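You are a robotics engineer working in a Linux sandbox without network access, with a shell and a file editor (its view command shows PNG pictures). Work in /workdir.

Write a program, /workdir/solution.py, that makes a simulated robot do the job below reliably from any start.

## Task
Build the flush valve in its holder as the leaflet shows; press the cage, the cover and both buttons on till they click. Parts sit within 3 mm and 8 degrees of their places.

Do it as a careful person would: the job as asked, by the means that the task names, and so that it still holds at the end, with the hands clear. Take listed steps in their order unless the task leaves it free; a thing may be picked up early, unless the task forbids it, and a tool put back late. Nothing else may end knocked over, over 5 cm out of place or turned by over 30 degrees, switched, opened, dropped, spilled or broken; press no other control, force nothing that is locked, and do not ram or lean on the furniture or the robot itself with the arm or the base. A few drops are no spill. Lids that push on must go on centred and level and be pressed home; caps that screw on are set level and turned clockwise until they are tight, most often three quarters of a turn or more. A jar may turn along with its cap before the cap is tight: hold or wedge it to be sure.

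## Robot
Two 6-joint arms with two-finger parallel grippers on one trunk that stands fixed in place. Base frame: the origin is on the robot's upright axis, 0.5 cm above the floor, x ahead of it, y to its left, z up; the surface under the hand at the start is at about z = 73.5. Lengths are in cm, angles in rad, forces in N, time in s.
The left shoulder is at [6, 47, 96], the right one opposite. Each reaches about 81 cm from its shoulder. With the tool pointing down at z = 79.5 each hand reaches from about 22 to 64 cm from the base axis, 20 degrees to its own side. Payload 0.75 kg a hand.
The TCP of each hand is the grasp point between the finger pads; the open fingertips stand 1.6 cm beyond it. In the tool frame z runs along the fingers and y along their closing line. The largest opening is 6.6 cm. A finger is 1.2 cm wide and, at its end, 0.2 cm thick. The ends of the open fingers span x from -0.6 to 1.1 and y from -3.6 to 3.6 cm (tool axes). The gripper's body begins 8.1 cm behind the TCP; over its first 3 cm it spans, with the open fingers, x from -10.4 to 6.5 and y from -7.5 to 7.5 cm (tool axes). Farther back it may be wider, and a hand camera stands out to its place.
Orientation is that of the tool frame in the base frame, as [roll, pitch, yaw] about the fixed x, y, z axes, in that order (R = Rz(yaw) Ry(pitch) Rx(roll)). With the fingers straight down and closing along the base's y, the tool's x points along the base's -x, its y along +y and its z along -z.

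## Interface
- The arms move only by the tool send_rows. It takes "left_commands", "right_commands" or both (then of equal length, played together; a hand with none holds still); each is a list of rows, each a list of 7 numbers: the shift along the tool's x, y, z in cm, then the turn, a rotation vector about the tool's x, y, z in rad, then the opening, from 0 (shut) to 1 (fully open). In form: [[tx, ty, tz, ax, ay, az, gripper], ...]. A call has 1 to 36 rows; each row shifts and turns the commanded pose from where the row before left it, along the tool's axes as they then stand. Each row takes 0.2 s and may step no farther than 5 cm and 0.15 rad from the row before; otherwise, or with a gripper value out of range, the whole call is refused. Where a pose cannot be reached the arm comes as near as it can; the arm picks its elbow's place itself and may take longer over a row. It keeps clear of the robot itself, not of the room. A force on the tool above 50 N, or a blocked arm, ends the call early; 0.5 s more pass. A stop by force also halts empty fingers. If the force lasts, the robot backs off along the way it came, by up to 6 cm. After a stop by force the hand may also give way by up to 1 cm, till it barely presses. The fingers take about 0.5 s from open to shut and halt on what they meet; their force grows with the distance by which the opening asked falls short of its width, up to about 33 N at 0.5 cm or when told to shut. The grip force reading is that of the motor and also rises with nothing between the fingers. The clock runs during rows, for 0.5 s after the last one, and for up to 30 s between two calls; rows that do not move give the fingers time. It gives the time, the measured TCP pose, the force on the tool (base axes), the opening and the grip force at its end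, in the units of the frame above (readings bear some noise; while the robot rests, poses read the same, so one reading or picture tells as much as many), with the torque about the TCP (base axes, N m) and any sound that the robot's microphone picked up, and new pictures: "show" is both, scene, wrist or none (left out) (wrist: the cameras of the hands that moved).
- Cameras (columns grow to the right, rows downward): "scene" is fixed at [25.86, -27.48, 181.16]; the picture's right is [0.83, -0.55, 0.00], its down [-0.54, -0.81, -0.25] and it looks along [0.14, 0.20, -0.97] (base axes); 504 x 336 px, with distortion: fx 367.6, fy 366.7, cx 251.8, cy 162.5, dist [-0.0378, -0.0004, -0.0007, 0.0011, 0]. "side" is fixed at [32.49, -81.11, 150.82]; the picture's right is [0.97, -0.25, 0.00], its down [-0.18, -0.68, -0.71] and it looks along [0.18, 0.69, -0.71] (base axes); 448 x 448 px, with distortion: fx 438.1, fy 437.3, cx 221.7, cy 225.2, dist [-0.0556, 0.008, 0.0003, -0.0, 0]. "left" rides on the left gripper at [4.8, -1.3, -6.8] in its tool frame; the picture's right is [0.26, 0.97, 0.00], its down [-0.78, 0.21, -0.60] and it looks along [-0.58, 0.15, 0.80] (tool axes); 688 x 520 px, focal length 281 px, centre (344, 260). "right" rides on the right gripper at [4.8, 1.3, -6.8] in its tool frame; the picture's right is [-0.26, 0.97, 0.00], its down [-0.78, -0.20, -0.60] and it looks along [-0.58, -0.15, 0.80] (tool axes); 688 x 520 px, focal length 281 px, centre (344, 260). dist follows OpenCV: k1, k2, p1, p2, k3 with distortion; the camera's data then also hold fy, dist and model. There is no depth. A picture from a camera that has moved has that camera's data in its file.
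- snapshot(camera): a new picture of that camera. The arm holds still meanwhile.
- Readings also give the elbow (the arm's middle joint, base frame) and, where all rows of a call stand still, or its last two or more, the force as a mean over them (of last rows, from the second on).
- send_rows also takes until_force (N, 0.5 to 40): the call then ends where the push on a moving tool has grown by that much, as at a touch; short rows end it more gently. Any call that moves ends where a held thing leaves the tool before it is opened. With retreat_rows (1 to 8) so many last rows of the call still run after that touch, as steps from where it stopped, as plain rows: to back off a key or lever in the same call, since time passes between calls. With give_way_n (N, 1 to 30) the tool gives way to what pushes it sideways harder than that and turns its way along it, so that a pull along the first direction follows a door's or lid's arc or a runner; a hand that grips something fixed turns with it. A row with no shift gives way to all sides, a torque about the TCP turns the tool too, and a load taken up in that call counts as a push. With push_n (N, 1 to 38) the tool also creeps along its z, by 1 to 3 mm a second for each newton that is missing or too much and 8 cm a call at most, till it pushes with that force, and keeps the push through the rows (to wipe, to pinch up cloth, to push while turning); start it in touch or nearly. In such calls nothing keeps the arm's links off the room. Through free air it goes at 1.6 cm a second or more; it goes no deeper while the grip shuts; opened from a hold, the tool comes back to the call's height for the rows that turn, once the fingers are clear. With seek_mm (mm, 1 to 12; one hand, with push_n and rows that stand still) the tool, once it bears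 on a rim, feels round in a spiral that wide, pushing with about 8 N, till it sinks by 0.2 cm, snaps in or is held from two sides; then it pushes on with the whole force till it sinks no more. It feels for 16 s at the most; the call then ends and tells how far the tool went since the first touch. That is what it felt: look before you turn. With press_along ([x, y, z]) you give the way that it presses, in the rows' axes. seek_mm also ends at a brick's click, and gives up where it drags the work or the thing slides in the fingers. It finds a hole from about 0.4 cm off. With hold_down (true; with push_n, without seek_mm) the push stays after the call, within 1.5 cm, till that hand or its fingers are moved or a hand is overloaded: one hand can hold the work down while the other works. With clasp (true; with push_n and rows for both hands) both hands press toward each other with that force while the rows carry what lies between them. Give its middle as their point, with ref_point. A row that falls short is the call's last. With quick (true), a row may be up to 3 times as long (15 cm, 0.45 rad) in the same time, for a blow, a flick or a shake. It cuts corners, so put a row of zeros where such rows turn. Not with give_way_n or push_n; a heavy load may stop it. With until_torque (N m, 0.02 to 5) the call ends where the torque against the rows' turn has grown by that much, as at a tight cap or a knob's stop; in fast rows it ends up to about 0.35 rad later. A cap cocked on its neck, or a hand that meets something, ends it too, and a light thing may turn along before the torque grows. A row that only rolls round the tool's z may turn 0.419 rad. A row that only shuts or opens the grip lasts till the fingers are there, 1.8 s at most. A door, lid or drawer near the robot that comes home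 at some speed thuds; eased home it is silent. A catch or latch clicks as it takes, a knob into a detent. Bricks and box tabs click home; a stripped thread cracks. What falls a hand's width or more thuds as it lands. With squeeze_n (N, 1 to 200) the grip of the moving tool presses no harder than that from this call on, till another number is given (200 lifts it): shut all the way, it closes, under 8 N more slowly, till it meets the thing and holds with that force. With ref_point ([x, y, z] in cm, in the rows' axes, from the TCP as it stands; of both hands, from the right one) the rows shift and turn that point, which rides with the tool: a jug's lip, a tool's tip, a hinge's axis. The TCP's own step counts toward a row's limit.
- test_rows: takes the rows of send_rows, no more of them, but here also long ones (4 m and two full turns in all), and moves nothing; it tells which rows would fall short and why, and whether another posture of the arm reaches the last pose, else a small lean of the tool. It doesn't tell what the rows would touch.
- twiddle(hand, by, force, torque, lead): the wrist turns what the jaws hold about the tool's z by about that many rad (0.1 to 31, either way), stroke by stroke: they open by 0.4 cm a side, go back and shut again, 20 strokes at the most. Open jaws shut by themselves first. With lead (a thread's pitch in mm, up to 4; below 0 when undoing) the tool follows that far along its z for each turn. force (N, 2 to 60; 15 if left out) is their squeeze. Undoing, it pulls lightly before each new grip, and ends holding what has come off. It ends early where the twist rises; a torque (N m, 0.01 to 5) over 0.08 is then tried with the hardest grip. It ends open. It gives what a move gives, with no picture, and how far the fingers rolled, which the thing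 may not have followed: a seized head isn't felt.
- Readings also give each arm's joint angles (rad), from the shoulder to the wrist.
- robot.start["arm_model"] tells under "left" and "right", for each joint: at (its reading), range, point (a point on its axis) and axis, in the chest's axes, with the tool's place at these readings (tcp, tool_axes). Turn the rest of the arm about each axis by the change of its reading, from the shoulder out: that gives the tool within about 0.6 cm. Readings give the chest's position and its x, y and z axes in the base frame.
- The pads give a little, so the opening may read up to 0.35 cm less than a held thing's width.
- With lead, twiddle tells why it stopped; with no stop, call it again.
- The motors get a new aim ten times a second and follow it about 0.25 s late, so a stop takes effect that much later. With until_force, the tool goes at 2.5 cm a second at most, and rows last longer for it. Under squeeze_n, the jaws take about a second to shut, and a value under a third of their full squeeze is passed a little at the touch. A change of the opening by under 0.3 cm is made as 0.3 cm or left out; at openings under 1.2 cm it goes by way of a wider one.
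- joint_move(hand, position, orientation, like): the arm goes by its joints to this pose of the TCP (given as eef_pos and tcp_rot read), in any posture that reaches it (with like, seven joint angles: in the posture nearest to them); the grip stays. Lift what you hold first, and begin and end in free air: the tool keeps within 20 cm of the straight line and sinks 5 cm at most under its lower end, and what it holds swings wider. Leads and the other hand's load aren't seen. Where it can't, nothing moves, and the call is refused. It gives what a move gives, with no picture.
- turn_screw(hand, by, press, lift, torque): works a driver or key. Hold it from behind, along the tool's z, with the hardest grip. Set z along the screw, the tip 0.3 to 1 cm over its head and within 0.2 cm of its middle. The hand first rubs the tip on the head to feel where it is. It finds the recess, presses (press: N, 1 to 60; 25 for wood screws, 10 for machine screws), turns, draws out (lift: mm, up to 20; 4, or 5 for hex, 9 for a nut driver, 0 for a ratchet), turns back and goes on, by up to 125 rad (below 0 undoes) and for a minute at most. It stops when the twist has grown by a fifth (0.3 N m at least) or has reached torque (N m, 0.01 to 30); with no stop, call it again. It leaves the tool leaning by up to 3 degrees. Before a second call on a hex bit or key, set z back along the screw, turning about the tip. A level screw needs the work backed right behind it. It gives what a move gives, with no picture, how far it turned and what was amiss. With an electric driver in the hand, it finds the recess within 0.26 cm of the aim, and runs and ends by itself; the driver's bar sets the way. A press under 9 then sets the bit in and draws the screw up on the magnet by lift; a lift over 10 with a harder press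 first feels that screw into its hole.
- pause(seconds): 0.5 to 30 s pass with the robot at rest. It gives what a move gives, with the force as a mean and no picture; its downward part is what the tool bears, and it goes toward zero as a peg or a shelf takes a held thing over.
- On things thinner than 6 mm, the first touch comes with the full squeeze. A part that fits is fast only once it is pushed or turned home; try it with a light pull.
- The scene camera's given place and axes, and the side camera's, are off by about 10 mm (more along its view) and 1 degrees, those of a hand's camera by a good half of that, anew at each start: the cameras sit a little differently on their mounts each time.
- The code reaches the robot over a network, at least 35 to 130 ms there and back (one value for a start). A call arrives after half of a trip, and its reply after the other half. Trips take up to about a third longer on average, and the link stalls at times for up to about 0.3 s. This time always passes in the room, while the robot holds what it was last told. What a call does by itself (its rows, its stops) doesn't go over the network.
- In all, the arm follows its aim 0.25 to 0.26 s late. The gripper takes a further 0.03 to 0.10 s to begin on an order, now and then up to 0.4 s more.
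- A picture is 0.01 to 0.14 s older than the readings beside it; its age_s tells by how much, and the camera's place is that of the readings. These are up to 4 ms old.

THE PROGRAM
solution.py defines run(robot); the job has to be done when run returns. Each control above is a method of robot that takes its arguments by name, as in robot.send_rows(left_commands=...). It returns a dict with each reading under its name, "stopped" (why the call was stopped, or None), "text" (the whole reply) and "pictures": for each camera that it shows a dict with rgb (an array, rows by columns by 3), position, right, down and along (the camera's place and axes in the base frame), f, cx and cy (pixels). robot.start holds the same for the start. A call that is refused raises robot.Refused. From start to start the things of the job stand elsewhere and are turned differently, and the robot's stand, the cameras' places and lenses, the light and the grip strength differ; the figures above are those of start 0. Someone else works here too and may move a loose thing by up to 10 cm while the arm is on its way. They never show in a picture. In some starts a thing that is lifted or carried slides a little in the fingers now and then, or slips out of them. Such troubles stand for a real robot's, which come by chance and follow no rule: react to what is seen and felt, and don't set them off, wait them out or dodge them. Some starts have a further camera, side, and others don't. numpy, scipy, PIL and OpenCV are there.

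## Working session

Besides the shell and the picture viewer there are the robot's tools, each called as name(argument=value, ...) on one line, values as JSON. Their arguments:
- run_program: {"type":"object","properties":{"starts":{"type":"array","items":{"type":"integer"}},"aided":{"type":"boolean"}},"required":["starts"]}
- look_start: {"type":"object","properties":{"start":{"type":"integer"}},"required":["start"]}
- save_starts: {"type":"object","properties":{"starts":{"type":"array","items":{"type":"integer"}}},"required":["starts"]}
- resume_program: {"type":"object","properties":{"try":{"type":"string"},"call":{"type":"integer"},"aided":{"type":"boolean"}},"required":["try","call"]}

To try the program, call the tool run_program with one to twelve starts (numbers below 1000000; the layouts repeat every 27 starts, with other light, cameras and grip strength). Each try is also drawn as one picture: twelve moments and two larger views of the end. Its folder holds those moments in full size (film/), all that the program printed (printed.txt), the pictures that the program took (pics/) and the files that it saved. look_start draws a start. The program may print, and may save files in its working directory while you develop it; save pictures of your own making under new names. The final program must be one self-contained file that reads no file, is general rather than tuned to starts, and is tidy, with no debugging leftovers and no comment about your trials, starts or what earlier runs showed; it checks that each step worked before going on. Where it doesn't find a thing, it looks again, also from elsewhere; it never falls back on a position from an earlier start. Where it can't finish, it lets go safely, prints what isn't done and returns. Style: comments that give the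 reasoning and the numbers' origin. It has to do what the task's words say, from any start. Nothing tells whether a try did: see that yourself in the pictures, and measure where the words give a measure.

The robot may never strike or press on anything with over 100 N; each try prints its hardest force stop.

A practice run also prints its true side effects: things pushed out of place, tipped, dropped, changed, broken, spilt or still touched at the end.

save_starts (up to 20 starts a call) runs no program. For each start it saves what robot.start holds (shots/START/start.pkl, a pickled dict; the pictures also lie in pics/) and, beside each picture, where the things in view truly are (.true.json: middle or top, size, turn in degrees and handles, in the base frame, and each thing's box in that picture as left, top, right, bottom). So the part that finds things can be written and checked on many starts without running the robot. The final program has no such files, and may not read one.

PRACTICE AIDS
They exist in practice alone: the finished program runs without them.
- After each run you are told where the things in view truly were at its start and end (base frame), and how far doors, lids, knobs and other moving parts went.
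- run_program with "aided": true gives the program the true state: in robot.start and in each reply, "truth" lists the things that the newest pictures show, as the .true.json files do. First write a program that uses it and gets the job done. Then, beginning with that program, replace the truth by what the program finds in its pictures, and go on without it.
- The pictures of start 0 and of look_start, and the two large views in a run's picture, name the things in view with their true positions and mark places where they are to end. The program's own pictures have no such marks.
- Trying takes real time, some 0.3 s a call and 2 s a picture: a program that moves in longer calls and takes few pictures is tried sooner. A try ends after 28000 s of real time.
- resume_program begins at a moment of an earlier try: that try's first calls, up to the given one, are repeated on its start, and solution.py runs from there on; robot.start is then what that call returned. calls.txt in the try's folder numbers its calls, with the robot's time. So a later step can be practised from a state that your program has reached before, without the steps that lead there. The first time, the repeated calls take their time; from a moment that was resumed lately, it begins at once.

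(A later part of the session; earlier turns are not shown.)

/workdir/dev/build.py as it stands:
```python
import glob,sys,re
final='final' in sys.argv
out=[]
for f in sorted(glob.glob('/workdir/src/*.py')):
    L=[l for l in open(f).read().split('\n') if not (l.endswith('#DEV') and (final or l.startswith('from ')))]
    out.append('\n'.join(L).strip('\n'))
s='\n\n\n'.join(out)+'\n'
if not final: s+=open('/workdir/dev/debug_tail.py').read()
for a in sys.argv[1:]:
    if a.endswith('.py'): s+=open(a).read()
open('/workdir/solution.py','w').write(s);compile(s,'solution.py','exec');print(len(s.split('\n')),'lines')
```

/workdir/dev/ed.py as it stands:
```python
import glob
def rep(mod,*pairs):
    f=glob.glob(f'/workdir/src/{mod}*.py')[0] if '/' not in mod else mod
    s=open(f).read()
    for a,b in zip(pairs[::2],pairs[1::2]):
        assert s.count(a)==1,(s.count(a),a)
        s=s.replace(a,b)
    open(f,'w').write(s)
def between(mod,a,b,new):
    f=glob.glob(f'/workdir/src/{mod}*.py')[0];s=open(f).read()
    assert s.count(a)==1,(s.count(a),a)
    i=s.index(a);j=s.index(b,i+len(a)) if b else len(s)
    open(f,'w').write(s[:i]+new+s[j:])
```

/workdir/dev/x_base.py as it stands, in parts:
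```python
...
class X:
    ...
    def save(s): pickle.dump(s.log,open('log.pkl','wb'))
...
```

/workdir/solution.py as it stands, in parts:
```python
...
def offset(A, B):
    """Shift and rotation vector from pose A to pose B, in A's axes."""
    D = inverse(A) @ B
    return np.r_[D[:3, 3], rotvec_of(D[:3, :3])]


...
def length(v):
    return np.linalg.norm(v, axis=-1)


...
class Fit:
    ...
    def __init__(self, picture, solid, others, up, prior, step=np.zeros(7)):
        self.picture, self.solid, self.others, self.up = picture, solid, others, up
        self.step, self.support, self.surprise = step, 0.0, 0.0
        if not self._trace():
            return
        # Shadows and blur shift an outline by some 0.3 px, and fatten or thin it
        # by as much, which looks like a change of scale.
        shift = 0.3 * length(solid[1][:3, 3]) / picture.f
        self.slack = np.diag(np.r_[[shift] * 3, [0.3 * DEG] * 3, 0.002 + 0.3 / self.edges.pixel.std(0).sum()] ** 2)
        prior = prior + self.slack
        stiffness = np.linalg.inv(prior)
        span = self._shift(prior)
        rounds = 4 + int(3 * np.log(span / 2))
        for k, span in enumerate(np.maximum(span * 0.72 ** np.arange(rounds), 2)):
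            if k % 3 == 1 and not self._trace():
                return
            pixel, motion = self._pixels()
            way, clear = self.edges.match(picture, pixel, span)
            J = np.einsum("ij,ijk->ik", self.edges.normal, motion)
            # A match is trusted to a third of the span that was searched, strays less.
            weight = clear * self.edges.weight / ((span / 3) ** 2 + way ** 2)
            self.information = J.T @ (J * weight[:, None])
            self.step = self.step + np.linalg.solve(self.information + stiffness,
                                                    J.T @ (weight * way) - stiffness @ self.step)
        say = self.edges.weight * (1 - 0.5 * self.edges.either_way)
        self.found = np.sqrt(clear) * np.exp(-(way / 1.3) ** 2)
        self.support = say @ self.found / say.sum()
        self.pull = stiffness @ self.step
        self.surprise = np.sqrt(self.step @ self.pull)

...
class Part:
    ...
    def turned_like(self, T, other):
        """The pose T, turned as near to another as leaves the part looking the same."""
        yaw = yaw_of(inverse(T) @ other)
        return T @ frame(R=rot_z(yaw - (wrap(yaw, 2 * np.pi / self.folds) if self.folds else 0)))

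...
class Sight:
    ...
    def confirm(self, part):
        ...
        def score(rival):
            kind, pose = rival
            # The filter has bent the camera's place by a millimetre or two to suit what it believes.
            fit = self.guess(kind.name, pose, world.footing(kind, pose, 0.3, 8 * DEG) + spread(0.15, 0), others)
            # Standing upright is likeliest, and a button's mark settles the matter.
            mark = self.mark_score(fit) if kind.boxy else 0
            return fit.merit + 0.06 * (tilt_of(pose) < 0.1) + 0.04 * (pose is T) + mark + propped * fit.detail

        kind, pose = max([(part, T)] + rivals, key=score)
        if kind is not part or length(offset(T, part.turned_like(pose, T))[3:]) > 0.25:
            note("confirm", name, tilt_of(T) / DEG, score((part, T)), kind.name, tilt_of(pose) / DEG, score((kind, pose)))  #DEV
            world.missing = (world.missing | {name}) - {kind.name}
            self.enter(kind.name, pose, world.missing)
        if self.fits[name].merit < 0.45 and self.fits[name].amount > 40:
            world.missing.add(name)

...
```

```bash
cd /workdir && cat src/k_fit.py
```

```text
from j_scout import *  #DEV


# ---------------------------------------------------------------------------
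# Putting one held part in its place, with the other hand's camera watching.
# ---------------------------------------------------------------------------
# The middle of the flange by which the seat lies on its gasket, in the seat's frame.
FLANGE = 2.2 * UP


def jostle(world):
    """The seat only lies on its gasket, so a touch may shift and rock it with all that it carries."""
    if world.parent["seat"] == "holder":
        A = adjoint(frame(FLANGE))
        world.loosen("seat", A @ spread((0.05, 0.05, 0.01), 0.5 * DEG) @ A.T)


def check_axis(world, part, sights):
    """Makes sure of how a part in a hand or on the valve is turned round its axis, or slid along it."""
    name, parent = part.name, world.parent[part.name]
    doubt = spread((0.05, 0.05, 0.05 if part.folds else 0.15), (DEG, DEG, 5 * DEG))
    poses = world.value[name] @ np.array([frame(), *part.false_spins, *part.false_shifts])
    merits = np.array([sum(s.guess(name, P, doubt, s.solids({name}), parent).merit for s in sights) for P in poses])
    # The right pose leads the wrong ones by about 0.1 or more.
    if merits.max() > merits[0] + 0.06:
        note("spun", name, offset(poses[0], poses[merits.argmax()])[2::3], merits[0], merits.max())  #DEV
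        world.put(name, poses[merits.argmax()], doubt, parent)
        for sight in sights:
            sight.follow(name)


class Fitting:
    def __init__(self, arm, part, move):
        self.arm, self.watcher, self.part, self.move, self.world = arm, arm.other, part, move, arm.world
        self.entries = np.array(part.entries) * self.world.scale
        # Below these heights it is sure to be in each lead-in.
        self.insides = np.maximum(self.entries - part.bite, 0.25)
        self.planned_hold = inverse(arm.planner.grips(part)[move.grip])
        self.take_aim()

    def take_aim(self, guide=None):
        """Fixes the goal on the holder, so that it doesn't follow a host that the hand pushes aside."""
        world = self.world
        goal = self.part.turned_like(place_of(world, self.part), self.move.end)
        self.nose = self.part.nose * world.scale * bool(guide)
        if guide:
            top = apply(inverse(goal) @ world.pose(guide), SHAPES[guide].height * world.scale * UP)
            goal = goal @ frame((top - self.nose) * (1, 1, 0))
        self.goal = inverse(world.pose("holder")) @ goal

    @property
    def error(self):
        """Shift of the part's nose and turn of the part, from the goal."""
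        T = self.world.pose(self.part.name)
        goal = self.part.turned_like(self.world.pose("holder") @ self.goal, T)
        return offset(goal @ frame(self.nose), T @ frame(self.nose))

    @property
    def height(self):
        return self.error[2]

    @property
    def clicked(self):
        return self.part.clicks and self.part.name in self.world.clicked

    @property
    def led(self):
        """Tight rubber leans as it is pushed; a hand that leant along would only cock it more."""
        return self.part.rubber and self.part.tight and self.height < self.insides[0]

    def tool_for(self, height):
        world, part = self.world, self.part
        hold = world.value[part.name]
        if self.led:
            hold = about(apply(hold, part.shape.middle), self.planned_hold[:3, :3] @ hold[:3, :3].T) @ hold
        return world.pose("holder") @ self.goal @ frame(height * UP) @ inverse(hold)

    def look(self, shift=0.12, angle=2.5 * DEG, spin=False):
        """Both cameras see how the part sits in the hand, given about how far it may have slid and pivoted."""
        arm = self.arm
        e0 = self.error  #DEV
        clear = [arm.check_hold(shift, angle), self.part.name in self.watcher.look().seen]
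        # Rubber bends in the grip, and then matches its model less well.
        if not any(clear) and not self.part.rubber:
            raise Setback("it doesn't show clearly in the hand")
        if spin or len(self.part.false_shifts):
            check_axis(self.world, self.part, (arm.sight, self.watcher.sight))
        note("error", *(e / np.repeat([.1, DEG], 3) for e in (e0, self.error)))  #DEV
        pivoted = length(offset(self.planned_hold, self.world.value[self.part.name])[3:])
        room = hand_shapes(arm.gap)[2].distance(self.tool_for(0.8)[None], arm.planner.obstacles())[0]
        if pivoted > (8 if room < 0 and not self.led else 25) * DEG:
            raise Setback("it has turned too far in the fingers")

    def ease_and_look(self):
        self.arm.slide(self.arm.pose, push=0)
        jostle(self.world)
        self.look()

    def square(self, within):
        return length(self.error[:2]) < within and length(self.error[3:]) < 5 * DEG

    def bring(self, hold):
        """Brings the watcher to its post and, unless it is on its way in already, the part over its place."""
        part, arm, watcher = self.part, self.arm, self.watcher
        entry, end = self.entries[0], self.move.end
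        busy = [raised(end, h) @ inverse(hold) for h in (entry, 0, entry + 2.5, entry + 6.5)]
        focus = end[:3, 3] + UP * (0.6 * entry + 0.3 * part.shape.height)
        post = arm.planner.vantage(watcher.side, focus, UP, (16, 19, 22, 26, 31, 37), (30, 40, 20, 10),
                                   busy + [backed_off(busy[1])], apply(raised(end, entry), part.shape.skin[::3]))
        watcher.opening = 1.0
        early = post is not None and arm.planner.arm_gaps(watcher.side, watcher.joints_for(post)).min() > 6
        # Without a margin, the working hand is never sent away to make room for the watcher.
        early = early and watcher.try_move(post, margin=0)
        if not self.move.threaded:
            arm.move_to(busy[2], margin=3 if early else 10)
        if post is not None and not early:
            if arm.planner.arm_gaps(watcher.side, watcher.joints_for(post)).min() < 3:
                watcher.park()
            watcher.try_move(post, margin=0)

    def sink(self, level, most, push=0, stride=0.8):
        """Lowers the part to a height or a click, pushing with up to most newtons. Gives the last push."""
        arm, astray, clicked = self.arm, length(self.error[:2]) + 0.3, self.clicked
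        for _ in range(50):
            before = self.height
            # Pushed hard onto a rim, a part makes the soft arm skid sideways.
            skids = push > 12 and length(self.error[:2]) > astray
            if before < level or self.clicked != clicked or skids:
                break
            step = np.clip(before - max(level - 0.15, -0.1), 0.15, stride)
            arm.slide(self.tool_for(before - step), 0.4, push=push)
            note("sink", round(push), self.error / np.repeat([.1, DEG], 3), arm.reply[arm.side + "_force"], arm.gap)  #DEV
            lag = step - (before - self.height)
            stuck = lag > 0.7 * step
            if stuck and push >= most:
                break
            # An arm that lags bears down with about 6 N a cm, but also sideways; so its lag is
            # turned into a straight push for the next step, and slow going is met with short steps.
            push = np.clip(push + 6 * (lag - 0.05) + 3 * stuck, 0, most)
            stride = np.clip(2 * (step - lag), 0.2, 0.8)
        return push

    def back_out(self, entry):
        self.arm.slide(raised(self.arm.pose, max(entry + 1.3 - self.height, 0.5)))
        jostle(self.world)

    def check_guide(self):
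        """A failed try may have pushed the guide aside. In its place, it matches with a merit of about 0.6."""
        fits = [arm.sight.fits[self.part.guide] for arm in (self.arm, self.watcher)]
        note("guide", np.array([(fit.merit * 10, fit.amount) for fit in fits]).ravel())  #DEV
        if max((fit.merit for fit in fits if fit.amount > 30), default=1) < 0.55:
            raise Setback(f"the {self.part.guide} may be out of its place")

    def enter(self):
        """Gets the part past its lead-ins. The arm scatters by a millimetre, so it may take some tries."""
        arm, failures = self.arm, 0
        while self.height > self.insides[-1] and not self.clicked:
            k = np.argmax(self.height > self.insides)
            entry, inside, guide = self.entries[k], self.insides[k], None if k else self.part.guide
            depth = max(entry - 0.52, 0.18)
            self.take_aim(guide)
            self.sink(entry + 1, 8)
            self.look(0.05, 1.5 * DEG, spin=failures > 0)
            if failures and guide:
                self.check_guide()
            self.take_aim(guide)
            nose = apply(self.world.value[self.part.name], self.nose)
            arm.settle(self.tool_for(min(entry + 0.35, self.height)), nose)
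            self.sink(depth, 4)
            self.ease_and_look()
            # If it is stuck although centred, the fit is a tight one and wants a firm push.
            # Only rubber and catches need their full force right at the lead-in.
            if self.height > inside and self.square(0.1 + 0.02 * failures):
                firm = 14 + failures * (4 if self.part.rubber or self.part.clicks else 1)
                self.sink(depth - 0.05, min(firm, HARDEST_PUSH), push=6, stride=0.2)
                self.ease_and_look()
            if self.height > inside and not self.clicked:
                failures += 1
                if failures > 7:
                    raise Setback("it doesn't go in")
                self.back_out(entry)

    def press_home(self, forces):
        """Presses in rounds, each harder, and looks between them: the part may have slid in the fingers."""
        part, arm = self.part, self.arm
        for most in forces:
            self.take_aim()
            hold = self.world.value[part.name]
            # Under a hard push the pads and the gasket give by up to 3 mm.
            push = self.sink(-0.35 if part.clicks else 0.12, most, stride=0.25 if part.tight else 0.8)
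            if not part.clicks and self.height < 0.12:
                arm.slide(self.tool_for(self.height - 0.15), push=push + 3)
            self.ease_and_look()
            if self.clicked or not part.clicks and self.height < 0.17:
                return
            # Once the fingers slide on it, a harder push would only make them skid down its side.
            if part.top and offset(hold, self.world.value[part.name])[2] > 0.2:
                return
            if part.clicks and not self.square(0.15):
                # Drawn back a little, a jammed part comes free and can be squared up.
                arm.slide(self.tool_for(self.height + 0.4), push=0)

    def try_pull(self):
        """A click between two calls goes unheard. But a locked part that is lifted takes the loose valve along."""
        world, part = self.world, self.part
        names, doubt = {"seat", part.host}, spread(0.08, DEG)
        before = {name: inverse(world.pose("holder")) @ world.pose(name) for name in (part.name, *names)}
        higher = raised(self.arm.pose, 0.7)
        # With the valve hanging from it, the soft arm only rises once it pulls with a few newtons.
        for pull in range(0, 10, 2):
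            if self.height < 0.5:
                self.arm.slide(higher, 0.4, push=-pull)
        self.look()
        lift = inverse(world.pose("holder")) @ world.pose(part.name) @ inverse(before[part.name])
        stayed, came = (np.mean([sight.guess(name, motion @ before[name], doubt, sight.solids(names), "holder").merit
                                 for name in names for sight in (self.arm.sight, self.watcher.sight)])
                        for motion in (frame(), lift))
        note("pull", self.height, stayed, came)  #DEV
        if came > stayed + 0.03:
            world.clicked.add(part.name)

    def reseat_valve(self):
        """A locked part that is off its goal has taken the whole valve along. Let go so, that would jam askew."""
        if self.height > 0.3 or not self.square(0.6):
            note("reseat", self.error / np.repeat([.1, DEG], 3))  #DEV
            self.arm.slide(self.tool_for(self.height), 0.4, push=0)
            self.sink(0.1, 6)
            self.ease_and_look()

    def run(self):
        self.bring(self.world.value[self.part.name])
        self.look(spin=True)
        if self.move.threaded and not self.clicked:
            if abs(self.error[5]) > 10 * DEG:
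                self.back_out(self.entries[0])
            elif self.part.clicks and self.height < 0.25:
                self.try_pull()
        self.enter()
        if not self.clicked:
            # A loose part that hangs is mostly just wedged by the hand, and drops home once it
            # is let go. Tight rubber stays where it is, and can then be taken with flat fingers.
            hard = self.move.threaded or self.part.tight and not self.part.rubber
            self.press_home((20, 28, HARDEST_PUSH) if hard else (14 if self.part.tight else 10,))
        if self.clicked:
            self.reseat_valve()

    def run_from_above(self):
        """Presses the part home with the fingers on its top; this takes no friction, as a push by the grip does."""
        world, part, arm = self.world, self.part, self.arm

        def over_top():
            T = part.turned_like(world.pose(part.name), self.move.end)
            return T @ arm.planner.grips(self.move.kind)[self.move.grip]

        arm.opening = 2 * self.move.kind.half_widths[self.move.grip] * world.scale / WIDEST
        arm.move_to(backed_off(over_top()))
        self.bring(inverse(over_top()) @ self.move.end)
        for height in (1, 0):
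            arm.look()
            self.watcher.look()
            arm.slide(raised(over_top(), height), 0.6)
        arm.settle(over_top())
        arm.slide(raised(over_top(), -HOVER), 0.3, push=1)
        before = world.value[part.name]
        world.hand_over(part.name, arm.side)
        try:
            # It may stand 2 mm higher than it looks; the click or the force ends the push.
            self.sink(-0.6 if part.clicks else -0.3, HARDEST_PUSH, push=3, stride=0.25)
            arm.slide(arm.pose, push=0)
        finally:
            # It has followed the fingers down, but its lead-in has kept it from following them sideways.
            world.hand_over(part.name, part.carrier)
            world.value[part.name] = before @ frame(UP * offset(before, world.value[part.name])[2])
        arm.slide(raised(arm.pose, 1), 0.6)
        arm.back_off(0.7)
```

```bash
cd /workdir && grep -n -B6 -A22 "Traceback" runs/050_start501/log.txt | cut -c1-150 | head -60; cat runs/050_start497/printed.txt | cut -c1-150
```

```text
843-960 #354 r 0
844-962 #355 l 9
845-965 #356 r 11
846-965 plan small button 0 askew 0 40.00 tilt 40.00 [12.9 13.9 13.2]
847-967 #357 l 5 small button:0.31/3.4
848-967 confirm small button 22.08 0.04 small button 0.00 0.06
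849:967 Traceback (most recent call last): File "solution.py", line 2618, in complete (self.press if presses else self.advance)(part) ~~~~~~~~~~~~~~~~
850-967 SETBACK small button 'Fit' object has no attribute 'information'
851-967 plan small button 0 askew 0 0.00 tilt -180.00 [inf inf inf]
852-969 #358 l 10
853-972 #359 r 11
854-972 SETBACK small button no grip reaches it
855-972 plan small button 0 askew 0 0.00 tilt -180.00 [inf inf inf]
856-975 #360 l 10
857-978 #361 r 11
858-978 SETBACK small button no grip reaches it
859-978 plan small button 0 askew 0 0.00 tilt -180.00 [inf inf inf]
860-981 #362 l 10
861-984 #363 r 11
862-984 SETBACK small button no grip reaches it
863-984 plan small button 0 askew 0 0.00 tilt -180.00 [inf inf inf]
864-987 #364 l 10
865-990 #365 r 11
866-990 SETBACK small button no grip reaches it
867-990 plan small button 0 askew 0 0.00 tilt -180.00 [inf inf inf]
868-993 #366 l 10
869-996 #367 r 11
870-996 SETBACK small button no grip reaches it
871-996 plan small button 0 askew 0 0.00 tilt -180.00 [inf inf inf]
DROP cage
cage: it has left the fingers
DROP pipe
pipe: it has left the fingers
DROP small button
small button: it has left the fingers
small button: the left arm fell short (out of reach)
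small button: it isn't between the fingers
The valve is built.
825 sim 1380.50 real 2285.18 pictures 289
```

```bash
cd /workdir && cp -r src bak/src_050 && cat > /tmp/e1.py <<'EOF'
from ed import *
rep("c_", """        self.step, self.support, self.surprise = step, 0.0, 0.0
""", """        self.step, self.support, self.surprise = step, 0.0, 0.0
        self.information, self.slack, self.pull = np.zeros((7, 7)), np.zeros((7, 7)), np.zeros(7)
""")
rep("g_", """        kind, pose = max([(part, T)] + rivals, key=score)
        if kind is not part or length(offset(T, part.turned_like(pose, T))[3:]) > 0.25:
""", """        best, kind, pose = max(((score(rival), *rival) for rival in [(part, T)] + rivals), key=lambda entry: entry[0])
        # A rival that is all but hidden scores by its bonus alone.
        if best > 0.2 and (kind is not part or length(offset(T, part.turned_like(pose, T))[3:]) > 0.25):
""")
EOF
dev/py /tmp/e1.py && python3 dev/build.py final && python3 dev/lint.py; grep -nE "note\(|DEV|truth|trial|open\(|traceback" solution.py | head; wc -l solution.py; head -50 solution.py
```

```text
2652 lines
longest [115, 115, 115, 115, 115, 116, 116, 116, 116, 116, 116, 116, 116, 116, 116, 117, 117, 117, 117, 117, 117, 118, 118, 118, 118, 118, 119, 120, 120, 120]
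2651 solution.py
"""Builds the flush valve in its holder, part by part in the leaflet's order.

The parts fit within about a millimetre, while an arm's readings are off by several. So all
is steered by the two hands' cameras:

1. Survey. The hands look over the table. Each part is recognised by laying a model of its
   shape on a picture's edges, and one Kalman filter learns from all views where the parts
   lie, how large the kit is, and by how much the arms and cameras are off.
2. Fetch. A planner picks the hand and grip that suit both where a part lies and where it
   goes. If no grip does, the part is set down on the way and taken differently.
3. Fit. The other hand's camera watches from the side while the part is lined up, led in and
   pressed home. The cage, the cover and the buttons are pressed until they click.
4. Check. Both cameras measure how the part sits before the next one is begun. After any
   setback the hands are emptied, and the part is looked for anew and tried again.
"""
import collections
import contextlib
import copy
import functools
import itertools

import cv2
import numpy as np
from scipy.spatial import ConvexHull, KDTree
from scipy.spatial.transform import Rotation

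# ---------------------------------------------------------------------------
# Frames. A pose is a 4 x 4 matrix; lengths are in cm and angles in rad.
# Most helpers also take stacks of their arguments.
# ---------------------------------------------------------------------------
DEG = np.pi / 180
UP = np.array([0.0, 0.0, 1.0])


def rot(axis, angle):
    i, j = (axis + 1) % 3, (axis + 2) % 3
    R = np.zeros(np.shape(angle) + (3, 3))
    R[..., axis, axis] = 1
    R[..., i, i] = R[..., j, j] = np.cos(angle)
    R[..., j, i] = np.sin(angle)
    R[..., i, j] = -R[..., j, i]
    return R


rot_x, rot_y, rot_z = (functools.partial(rot, axis) for axis in range(3))


def turn(rotvec):
    return cv2.Rodrigues(np.array(rotvec, float))[0]
```

```bash
cd /workdir && cp solution.py bak/final_051.py
```

```text
(no output)
```

run_program(starts=[503,504,505,506,507,508,509,510,511,512,513,514])

```text
start 503: the program ran to its end; ended at 918 s after 618 calls; force stops 0; side effects: none; picture: runs/051_start503/film.png
truly, at the start (base frame, cm): tank gasket middle [56.6, -8.1, 73.5], turned -142.0 degrees; valve seat middle [37.3, 24.9, 78.6], turned -147.0 degrees; valve seal middle [27.7, -4.6, 73.6], turned 172.0 degrees; lift tube middle [33.1, 36.8, 76.5], turned -138.0 degrees; green float middle [47.6, 12.3, 74.0], turned 6.0 degrees; blue float middle [70.6, 30.1, 74.4], turned -174.0 degrees; overflow pipe middle [49.2, -22.9, 78.8], turned -52.0 degrees; overflow funnel middle [59.0, -20.9, 74.4], turned 24.0 degrees; valve cage middle [71.9, -30.1, 75.5], turned -41.0 degrees; top cover middle [40.7, -6.1, 74.1], turned 74.0 degrees; big button middle [59.2, -36.9, 73.7], turned 80.0 degrees; small button middle [28.9, -21.3, 73.7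], turned 116.0 degrees
truly, at the end (base frame, cm): tank gasket middle [53.0, 4.2, 76.7], turned -87.0 degrees; valve seat middle [53.0, 2.4, 80.6], turned -87.0 degrees; valve seal middle [53.0, 4.2, 78.7], turned -120.0 degrees; lift tube middle [53.0, 4.2, 82.1], turned 134.0 degrees; green float middle [53.0, 4.3, 80.7], turned 48.0 degrees; blue float middle [53.0, 4.2, 82.9], turned 105.0 degrees; overflow pipe middle [53.1, -0.6, 83.4], turned -77.0 degrees; overflow funnel middle [53.1, -0.6, 89.4], turned 134.0 degrees; valve cage middle [53.0, 4.2, 82.0], turned -132.0 degrees; top cover middle [53.0, 2.2, 86.7], turned -88.0 degrees; big button middle [52.9, 5.1, 87.8], turned 92.0 degrees; small button middle [53.0, 3.0, 87.8], turned -88.0 degrees
small button: it isn't between the fingers
The valve is built.

start 504: the program ran to its end; ended at 1091 s after 740 calls; force stops 0; side effects: none; picture: runs/051_start504/film.png
truly, at the start (base frame, cm): tank gasket middle [44.0, -15.7, 74.3], turned -126.0 degrees; valve seat middle [66.7, 28.7, 79.4], turned -106.0 degrees; valve seal middle [54.8, 11.2, 74.4], turned 30.0 degrees; lift tube middle [36.4, 14.6, 77.3], turned 73.0 degrees; green float middle [64.0, 9.2, 74.8], turned 116.0 degrees; blue float middle [51.0, 36.6, 75.2], turned -15.0 degrees; overflow pipe middle [57.5, -22.9, 79.6], turned -69.0 degrees; overflow funnel middle [30.1, -19.4, 75.2], turned 22.0 degrees; valve cage middle [54.4, -14.4, 76.3], turned -58.0 degrees; top cover middle [38.3, 3.7, 74.9], turned 71.0 degrees; big button middle [32.6, -25.6, 74.5], turned -175.0 degrees; small button middle [36.4, -32.5, 74.5], turned -90.0 degrees
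truly, at the end (base frame, cm): tank gasket middle [52.9, 2.2, 77.5], turned -18.0 degrees; valve seat middle [52.8, 0.3, 81.5], turned -96.0 degrees; valve seal middle [52.9, 2.2, 79.6], turned 36.0 degrees; lift tube middle [53.0, 2.1, 82.9], turned 130.0 degrees; green float middle [53.0, 2.1, 81.5], turned 89.0 degrees; blue float middle [53.0, 2.2, 83.8], turned -115.0 degrees; overflow pipe middle [52.4, -2.7, 84.2], turned -55.0 degrees; overflow funnel middle [52.5, -2.6, 90.2], turned -74.0 degrees; valve cage middle [52.9, 2.2, 82.8], turned -141.0 degrees; top cover middle [52.8, 0.2, 87.6], turned -95.0 degrees; big button middle [53.0, 3.1, 88.7], turned 84.0 degrees; small button middle [52.8, 1.0, 88.7], turned -98.0 degrees
The valve is built.

start 505: the program ran to its end; ended at 907 s after 624 calls; force stops 0; side effects: none; picture: runs/051_start505/film.png
truly, at the start (base frame, cm): tank gasket middle [39.2, 7.9, 74.7], turned -20.0 degrees; valve seat middle [27.9, 28.3, 79.9], turned -156.0 degrees; valve seal middle [39.1, 16.9, 74.8], turned -69.0 degrees; lift tube middle [60.0, 35.0, 77.8], turned -21.0 degrees; green float middle [58.2, 21.0, 75.2], turned 44.0 degrees; blue float middle [49.4, 14.1, 75.6], turned -72.0 degrees; overflow pipe middle [48.3, -21.9, 80.1], turned -59.0 degrees; overflow funnel middle [38.2, -14.7, 75.6], turned -174.0 degrees; valve cage middle [55.1, -13.5, 76.7], turned 25.0 degrees; top cover middle [67.6, -39.9, 75.3], turned 78.0 degrees; big button middle [56.6, -27.8, 74.9], turned -59.0 degrees; small button middle [40.1, -4.3, 74.9], turned -155.0 degrees
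truly, at the end (base frame, cm): tank gasket middle [50.9, 3.9, 78.0], turned -77.0 degrees; valve seat middle [51.1, 1.9, 82.0], turned -84.0 degrees; valve seal middle [51.0, 3.8, 80.1], turned -168.0 degrees; lift tube middle [51.0, 3.8, 83.5], turned -12.0 degrees; green float middle [51.0, 3.8, 82.1], turned 61.0 degrees; blue float middle [50.9, 3.9, 84.4], turned -26.0 degrees; overflow pipe middle [51.5, -1.2, 84.8], turned -61.0 degrees; overflow funnel middle [51.4, -1.1, 90.9], turned 146.0 degrees; valve cage middle [50.9, 3.8, 83.4], turned -128.0 degrees; top cover middle [51.2, 1.8, 88.3], turned -83.0 degrees; big button middle [50.8, 4.7, 89.4], turned -83.0 degrees; small button middle [51.1, 2.6, 89.4], turned -85.0 degrees
The valve is built.

start 506: the program ran to its end; ended at 1160 s after 795 calls; force stops 0; side effects: none; picture: runs/051_start506/film.png
truly, at the start (base frame, cm): tank gasket middle [34.1, 6.1, 74.2], turned -33.0 degrees; valve seat middle [57.6, 30.1, 79.4], turned 112.0 degrees; valve seal middle [61.5, -7.5, 74.3], turned 46.0 degrees; lift tube middle [38.9, -5.6, 77.3], turned -137.0 degrees; green float middle [41.9, 16.8, 74.7], turned 39.0 degrees; blue float middle [44.5, 6.9, 75.1], turned 161.0 degrees; overflow pipe middle [59.8, -33.2, 79.6], turned -114.0 degrees; overflow funnel middle [45.8, -31.1, 75.1], turned 46.0 degrees; valve cage middle [57.5, -23.5, 76.2], turned -142.0 degrees; top cover middle [32.4, -28.9, 74.8], turned -87.0 degrees; big button middle [40.9, -21.2, 74.4], turned 84.0 degrees; small button middle [37.8, -13.3, 74.4], turned 122.0 degrees
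truly, at the end (base frame, cm): tank gasket middle [49.3, -5.6, 77.5], turned -41.0 degrees; valve seat middle [49.1, -7.5, 81.5], turned -95.0 degrees; valve seal middle [49.3, -5.5, 79.5], turned 92.0 degrees; lift tube middle [49.3, -5.5, 82.9], turned -53.0 degrees; green float middle [49.3, -5.6, 81.5], turned -53.0 degrees; blue float middle [49.3, -5.6, 83.8], turned -110.0 degrees; overflow pipe middle [48.9, -10.5, 84.3], turned -92.0 degrees; overflow funnel middle [48.8, -10.5, 90.3], turned -11.0 degrees; valve cage middle [49.3, -5.6, 82.8], turned -52.0 degrees; top cover middle [49.2, -7.6, 87.7], turned -94.0 degrees; big button middle [49.4, -4.7, 88.8], turned 86.0 degrees; small button middle [49.2, -6.8, 88.8], turned -94.0 degrees
seal: the right arm fell short (stopped in row 1 (right hand): the held thing left the tool; the commanded pose is now the measured one)
The valve is built.

start 507: the program ran to its end; ended at 976 s after 633 calls; force stops 0; side effects: none; picture: runs/051_start507/film.png
truly, at the start (base frame, cm): tank gasket middle [60.0, 32.8, 74.7], turned 127.0 degrees; valve seat middle [27.7, 23.3, 79.8], turned -116.0 degrees; valve seal middle [32.9, 41.4, 74.8], turned 31.0 degrees; lift tube middle [48.5, 22.6, 77.7], turned -152.0 degrees; green float middle [77.7, 33.4, 75.2], turned 169.0 degrees; blue float middle [54.4, 44.5, 75.6], turned -73.0 degrees; overflow pipe middle [46.9, -10.2, 80.0], turned -119.0 degrees; overflow funnel middle [36.1, 12.6, 75.6], turned 14.0 degrees; valve cage middle [62.9, -5.1, 76.7], turned 47.0 degrees; top cover middle [54.2, -34.8, 75.4], turned -74.0 degrees; big button middle [31.7, -18.2, 74.9], turned -14.0 degrees; small button middle [53.1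, -6.9, 74.9], turned -110.0 degrees
truly, at the end (base frame, cm): tank gasket middle [50.9, 8.3, 77.9], turned 39.0 degrees; valve seat middle [50.8, 6.4, 81.9], turned -92.0 degrees; valve seal middle [50.9, 8.3, 79.9], turned 51.0 degrees; lift tube middle [50.9, 8.2, 83.3], turned 76.0 degrees; green float middle [50.9, 8.2, 81.9], turned 70.0 degrees; blue float middle [50.9, 8.2, 84.2], turned 135.0 degrees; overflow pipe middle [50.6, 3.4, 84.6], turned -149.0 degrees; overflow funnel middle [50.7, 3.4, 90.5], turned -32.0 degrees; valve cage middle [50.9, 8.3, 83.2], turned -136.0 degrees; top cover middle [50.8, 6.3, 88.0], turned -93.0 degrees; big button middle [50.9, 9.2, 89.1], turned -92.0 degrees; small button middle [50.8, 7.1, 89.1], turned -92.0 degrees
The valve is built.

start 508: the program ran to its end; ended at 1137 s after 736 calls; force stops 0; side effects: none; picture: runs/051_start508/film.png
truly, at the start (base frame, cm): tank gasket middle [41.4, 10.0, 74.5], turned 172.0 degrees; valve seat middle [41.2, 28.1, 79.7], turned -97.0 degrees; valve seal middle [65.7, -7.2, 74.6], turned -145.0 degrees; lift tube middle [44.5, 18.6, 77.6], turned 89.0 degrees; green float middle [53.8, 24.7, 75.0], turned -105.0 degrees; blue float middle [53.5, 36.7, 75.4], turned 68.0 degrees; overflow pipe middle [48.2, -27.7, 79.9], turned -59.0 degrees; overflow funnel middle [41.9, -17.8, 75.4], turned 126.0 degrees; valve cage middle [62.1, 11.8, 76.5], turned -134.0 degrees; top cover middle [36.9, -5.8, 75.2], turned 128.0 degrees; big button middle [45.6, -42.2, 74.7], turned 61.0 degrees; small button middle [59.9, -6.5, 74.7], turned 14.0 degrees
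truly, at the end (base frame, cm): tank gasket middle [51.6, 4.0, 77.8], turned 117.0 degrees; valve seat middle [51.8, 2.1, 81.8], turned -85.0 degrees; valve seal middle [51.6, 4.0, 79.8], turned -106.0 degrees; lift tube middle [51.6, 4.0, 83.2], turned -31.0 degrees; green float middle [51.6, 4.0, 81.8], turned 149.0 degrees; blue float middle [51.7, 4.0, 84.1], turned -61.0 degrees; overflow pipe middle [52.1, -1.0, 84.6], turned 95.0 degrees; overflow funnel middle [52.2, -0.9, 90.6], turned -175.0 degrees; valve cage middle [51.6, 4.0, 83.1], turned 50.0 degrees; top cover middle [51.8, 2.0, 87.9], turned -84.0 degrees; big button middle [51.5, 4.9, 89.0], turned 96.0 degrees; small button middle [51.7, 2.7, 89.0], turned 95.0 degrees
cover: it isn't between the fingers
The valve is built.

start 509: the program ran to its end; ended at 852 s after 591 calls; force stops 0; side effects: none; picture: runs/051_start509/film.png
truly, at the start (base frame, cm): tank gasket middle [39.2, 31.4, 74.7], turned 109.0 degrees; valve seat middle [55.4, 46.0, 79.8], turned -148.0 degrees; valve seal middle [39.5, 49.5, 74.8], turned -39.0 degrees; lift tube middle [58.4, 21.1, 77.7], turned 3.0 degrees; green float middle [48.4, -0.9, 75.2], turned 29.0 degrees; blue float middle [59.3, 35.6, 75.6], turned -161.0 degrees; overflow pipe middle [60.3, -8.1, 80.0], turned -106.0 degrees; overflow funnel middle [60.3, -27.2, 75.6], turned 109.0 degrees; valve cage middle [31.8, 11.4, 76.7], turned -139.0 degrees; top cover middle [45.7, -13.5, 75.3], turned 77.0 degrees; big button middle [64.5, 5.8, 74.9], turned -73.0 degrees; small button middle [60.6, -16.1, 74.9], turned 163.0 degrees
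truly, at the end (base frame, cm): tank gasket middle [52.0, 13.3, 77.9], turned -134.0 degrees; valve seat middle [52.0, 11.4, 81.8], turned -91.0 degrees; valve seal middle [52.0, 13.2, 79.9], turned -39.0 degrees; lift tube middle [52.1, 13.2, 83.3], turned -4.0 degrees; green float middle [52.1, 13.1, 81.8], turned -87.0 degrees; blue float middle [52.0, 13.1, 84.1], turned 115.0 degrees; overflow pipe middle [52.0, 8.3, 84.6], turned -98.0 degrees; overflow funnel middle [52.0, 8.3, 90.5], turned 84.0 degrees; valve cage middle [52.1, 13.2, 83.2], turned -137.0 degrees; top cover middle [52.0, 11.3, 87.9], turned -91.0 degrees; big button middle [52.1, 14.1, 89.0], turned -92.0 degrees; small button middle [52.0, 12.0, 89.0], turned 89.0 degrees
The valve is built.

start 510: the program ran to its end; ended at 1004 s after 679 calls; force stops 0; side effects: none; picture: runs/051_start510/film.png
truly, at the start (base frame, cm): tank gasket middle [30.2, 12.1, 74.2], turned -13.0 degrees; valve seat middle [48.6, 34.5, 79.4], turned -60.0 degrees; valve seal middle [59.0, 11.9, 74.2], turned -11.0 degrees; lift tube middle [60.6, 5.8, 77.3], turned 17.0 degrees; green float middle [47.2, 44.1, 74.6], turned 19.0 degrees; blue float middle [40.4, 16.1, 75.0], turned 91.0 degrees; overflow pipe middle [66.7, -22.5, 79.6], turned -66.0 degrees; overflow funnel middle [61.6, -35.4, 75.0], turned -3.0 degrees; valve cage middle [50.5, -40.0, 76.2], turned -152.0 degrees; top cover middle [52.4, -25.7, 74.8], turned 80.0 degrees; big button middle [55.0, -14.0, 74.4], turned 112.0 degrees; small button middle [44.3, -34.6, 74.4], turned -20.0 degrees
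truly, at the end (base frame, cm): tank gasket middle [51.2, 3.2, 77.5], turned 91.0 degrees; valve seat middle [51.3, 1.2, 81.6], turned -87.0 degrees; valve seal middle [51.2, 3.2, 79.6], turned -29.0 degrees; lift tube middle [51.2, 3.1, 83.1], turned 4.0 degrees; green float middle [51.1, 3.1, 81.6], turned -96.0 degrees; blue float middle [51.2, 3.0, 83.9], turned 35.0 degrees; overflow pipe middle [51.5, -1.9, 84.4], turned 39.0 degrees; overflow funnel middle [51.4, -1.8, 90.6], turned 134.0 degrees; valve cage middle [51.2, 3.1, 83.0], turned -132.0 degrees; top cover middle [51.3, 1.1, 87.9], turned -87.0 degrees; big button middle [51.2, 4.1, 89.1], turned 94.0 degrees; small button middle [51.3, 1.9, 89.1], turned 92.0 degrees
small button: the right arm fell short (stopped in row 1 (right hand): the held thing left the tool; the commanded pose is now the measured one)
The valve is built.

start 511: the program ran to its end; ended at 958 s after 662 calls; force stops 0; side effects: none; picture: runs/051_start511/film.png
truly, at the start (base frame, cm): tank gasket middle [43.9, 19.4, 74.1], turned 178.0 degrees; valve seat middle [69.6, 43.9, 79.2], turned 89.0 degrees; valve seal middle [39.9, 9.0, 74.2], turned -4.0 degrees; lift tube middle [46.5, 37.2, 77.1], turned 155.0 degrees; green float middle [62.0, 16.6, 74.6], turned 98.0 degrees; blue float middle [36.4, 39.4, 74.9], turned -13.0 degrees; overflow pipe middle [55.0, -16.4, 79.4], turned -103.0 degrees; overflow funnel middle [62.5, -13.0, 74.9], turned 91.0 degrees; valve cage middle [32.9, 7.0, 76.1], turned 46.0 degrees; top cover middle [54.0, -4.4, 74.7], turned 99.0 degrees; big button middle [63.3, -20.8, 74.3], turned 92.0 degrees; small button middle [45.0, -9.6, 74.3], turned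 112.0 degrees
truly, at the end (base frame, cm): tank gasket middle [49.7, 11.3, 77.3], turned -143.0 degrees; valve seat middle [50.0, 9.4, 81.3], turned -83.0 degrees; valve seal middle [49.8, 11.3, 79.3], turned -4.0 degrees; lift tube middle [49.7, 11.3, 82.7], turned -166.0 degrees; green float middle [49.7, 11.3, 81.3], turned 75.0 degrees; blue float middle [49.8, 11.3, 83.5], turned -105.0 degrees; overflow pipe middle [50.4, 6.4, 84.0], turned -94.0 degrees; overflow funnel middle [50.4, 6.4, 90.0], turned 148.0 degrees; valve cage middle [49.8, 11.3, 82.6], turned 53.0 degrees; top cover middle [50.0, 9.3, 87.4], turned -83.0 degrees; big button middle [49.6, 12.2, 88.5], turned 98.0 degrees; small button middle [49.9, 10.0, 88.5], turned 97.0 degrees
green float: it isn't between the fingers
The valve is built.

start 512: the program ran to its end; ended at 907 s after 618 calls; force stops 0; side effects: none; picture: runs/051_start512/film.png
truly, at the start (base frame, cm): tank gasket middle [59.3, 10.5, 74.0], turned 166.0 degrees; valve seat middle [45.3, 28.8, 79.2], turned -2.0 degrees; valve seal middle [36.5, 3.9, 74.1], turned 115.0 degrees; lift tube middle [38.0, 14.2, 77.1], turned 85.0 degrees; green float middle [58.1, -12.7, 74.5], turned -93.0 degrees; blue float middle [46.4, 10.8, 74.9], turned -176.0 degrees; overflow pipe middle [53.2, -22.4, 79.4], turned -93.0 degrees; overflow funnel middle [36.4, -19.2, 74.9], turned -118.0 degrees; valve cage middle [56.5, -40.6, 76.0], turned 44.0 degrees; top cover middle [41.6, -9.5, 74.6], turned -63.0 degrees; big button middle [54.1, -2.4, 74.2], turned 82.0 degrees; small button middle [59.0, -26.6, 74.2], turned 118.0 degrees
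truly, at the end (base frame, cm): tank gasket middle [47.5, 3.0, 77.2], turned 136.0 degrees; valve seat middle [47.5, 1.1, 81.2], turned -89.0 degrees; valve seal middle [47.6, 3.0, 79.3], turned 2.0 degrees; lift tube middle [47.5, 3.0, 82.7], turned 139.0 degrees; green float middle [47.6, 3.1, 81.3], turned -41.0 degrees; blue float middle [47.5, 3.0, 83.5], turned 160.0 degrees; overflow pipe middle [47.6, -2.0, 84.0], turned -113.0 degrees; overflow funnel middle [47.6, -2.0, 90.0], turned -163.0 degrees; valve cage middle [47.5, 3.0, 82.6], turned -134.0 degrees; top cover middle [47.5, 1.0, 87.4], turned -89.0 degrees; big button middle [47.5, 3.9, 88.5], turned -89.0 degrees; small button middle [47.5, 1.8, 88.5], turned -88.0 degrees
The valve is built.

start 513: the program ran to its end; ended at 938 s after 631 calls; force stops 0; side effects: none; picture: runs/051_start513/film.png
truly, at the start (base frame, cm): tank gasket middle [37.9, 27.3, 74.0], turned -77.0 degrees; valve seat middle [33.5, -11.0, 79.5], turned -29.0 degrees; valve seal middle [21.2, 15.6, 74.1], turned -152.0 degrees; lift tube middle [48.9, 18.6, 77.3], turned -138.0 degrees; green float middle [43.7, 4.5, 74.5], turned -172.0 degrees; blue float middle [61.9, 26.2, 74.9], turned -7.0 degrees; overflow pipe middle [66.4, -23.4, 79.7], turned -99.0 degrees; overflow funnel middle [39.3, -47.0, 74.9], turned 74.0 degrees; valve cage middle [49.4, -49.3, 76.1], turned -70.0 degrees; top cover middle [45.5, -27.5, 74.7], turned -150.0 degrees; big button middle [46.3, -39.5, 74.2], turned -172.0 degrees; small button middle [40.7, -20.0, 74.2], turned 1.0 degrees
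truly, at the end (base frame, cm): tank gasket middle [49.3, -7.6, 77.5], turned -153.0 degrees; valve seat middle [49.5, -9.7, 81.7], turned -85.0 degrees; valve seal middle [49.3, -7.7, 79.7], turned -35.0 degrees; lift tube middle [49.3, -7.7, 83.2], turned 102.0 degrees; green float middle [49.4, -7.7, 81.7], turned -77.0 degrees; blue float middle [49.3, -7.6, 84.1], turned 11.0 degrees; overflow pipe middle [49.8, -12.9, 84.6], turned -38.0 degrees; overflow funnel middle [49.8, -12.9, 91.0], turned 39.0 degrees; valve cage middle [49.3, -7.7, 83.1], turned 140.0 degrees; top cover middle [49.5, -9.8, 88.2], turned -85.0 degrees; big button middle [49.2, -6.7, 89.4], turned 95.0 degrees; small button middle [49.4, -9.0, 89.4], turned -84.0 degrees
gasket: it isn't between the fingers
The valve is built.

start 514: the program ran to its end; ended at 857 s after 595 calls; force stops 0; side effects: none; picture: runs/051_start514/film.png
truly, at the start (base frame, cm): tank gasket middle [31.3, 3.4, 74.2], turned 46.0 degrees; valve seat middle [43.9, 18.5, 79.5], turned -127.0 degrees; valve seal middle [35.4, 40.4, 74.3], turned -32.0 degrees; lift tube middle [54.9, 20.1, 77.3], turned -83.0 degrees; green float middle [32.7, -7.8, 74.7], turned 17.0 degrees; blue float middle [47.7, 31.8, 75.1], turned -3.0 degrees; overflow pipe middle [44.4, -26.9, 79.7], turned -77.0 degrees; overflow funnel middle [48.5, -19.3, 75.1], turned 148.0 degrees; valve cage middle [56.7, -0.9, 76.3], turned 2.0 degrees; top cover middle [62.3, -13.5, 74.9], turned -71.0 degrees; big button middle [52.6, -40.2, 74.4], turned -23.0 degrees; small button middle [56.3, -28.0, 74.4], turned -168.0 degrees
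truly, at the end (base frame, cm): tank gasket middle [47.8, -0.2, 77.5], turned 114.0 degrees; valve seat middle [47.8, -2.2, 81.6], turned -89.0 degrees; valve seal middle [47.7, -0.3, 79.6], turned 158.0 degrees; lift tube middle [47.8, -0.3, 83.1], turned -65.0 degrees; green float middle [47.7, -0.4, 81.6], turned -18.0 degrees; blue float middle [47.8, -0.3, 84.0], turned -65.0 degrees; overflow pipe middle [47.9, -5.3, 84.4], turned -98.0 degrees; overflow funnel middle [47.9, -5.3, 90.6], turned 64.0 degrees; valve cage middle [47.8, -0.3, 83.0], turned 136.0 degrees; top cover middle [47.8, -2.3, 87.9], turned -89.0 degrees; big button middle [47.7, 0.7, 89.0], turned 91.0 degrees; small button middle [47.8, -1.5, 89.0], turned -89.0 degrees
The valve is built.
```

```bash
cd /workdir && ls runs/051_start503 runs/051_start503/film | head -40 && python3 -c "
from PIL import Image
print(Image.open('runs/051_start503/film.png').size)"
```

```text
runs/051_start503:
calls.txt
film
film.png
pics
printed.txt
solution.py

runs/051_start503/film:
00_0s.png
01_66s.png
02_89s.png
03_124s.png
04_179s.png
05_222s.png
06_311s.png
07_387s.png
08_537s.png
09_737s.png
10_819s.png
11_918s.png
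(1280, 1000)
```

View /workdir/runs/051_start510/film.png

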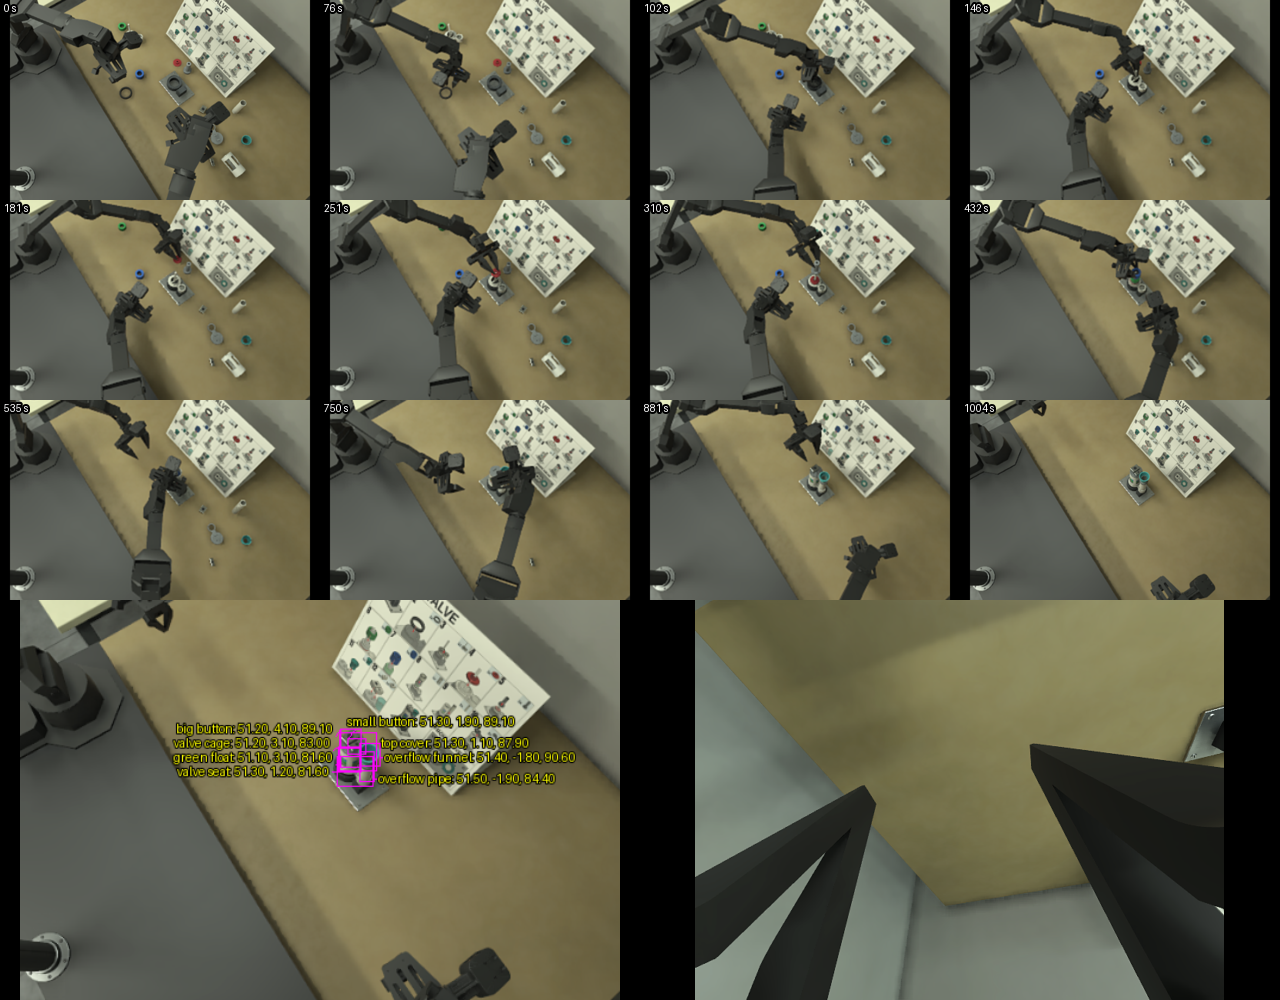

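```bash
cd /workdir && head -5 runs/051_start510/calls.txt | cut -c1-200; grep -c . runs/051_start510/calls.txt; grep -iE "snap|click|thud|left the tool" runs/051_start510/calls.txt | cut -c1-200 | head; ls runs/051_start510/pics | tail -6
```

```text
1 31.6 s send_rows
2 31.8 s snapshot
3 35.0 s send_rows
4 35.1 s snapshot
5 38.4 s send_rows
679
2 31.8 s snapshot
4 35.1 s snapshot
6 38.5 s snapshot
8 49.3 s snapshot
10 56.1 s snapshot
12 59.0 s snapshot
14 61.6 s snapshot
16 64.2 s snapshot
18 76.1 s snapshot
21 80.5 s snapshot
723_right.json
723_right.png
727_left.json
727_left.png
728_right.json
728_right.png
```

```bash
cd /workdir && cat > dev/ends.py <<'EOF'
import sys, glob, json, numpy as np
from PIL import Image, ImageDraw
run = sys.argv[1]
tiles = []
for d in sorted(glob.glob(f'/workdir/runs/{run}_start*')):
    for side in ('left', 'right'):
        f = sorted(glob.glob(d + f'/pics/*_{side}.png'), key=lambda s: int(s.split('/')[-1].split('_')[0]))[-1]
        im = Image.open(f).convert('RGB')
        a = np.asarray(im).astype(int)
        teal = (a[..., 1] > a[..., 0] + 25) & (a[..., 2] > a[..., 0] + 20)
        ys, xs = np.nonzero(teal)
        cx, cy = (np.median(xs), np.median(ys)) if len(xs) else (344, 200)
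        t = im.crop((int(cx) - 110, int(cy) - 100, int(cx) + 110, int(cy) + 160))
        ImageDraw.Draw(t).text((3, 3), d[-3:] + side[0], fill=(255, 255, 0))
        tiles.append(t)
W = 6
out = Image.new('RGB', (220 * W, 260 * ((len(tiles) + W - 1) // W)))
for k, t in enumerate(tiles):
    out.paste(t, (220 * (k % W), 260 * (k // W)))
out.save('/tmp/a.png')
EOF
python3 dev/ends.py 051
```

```text
(no output)
```

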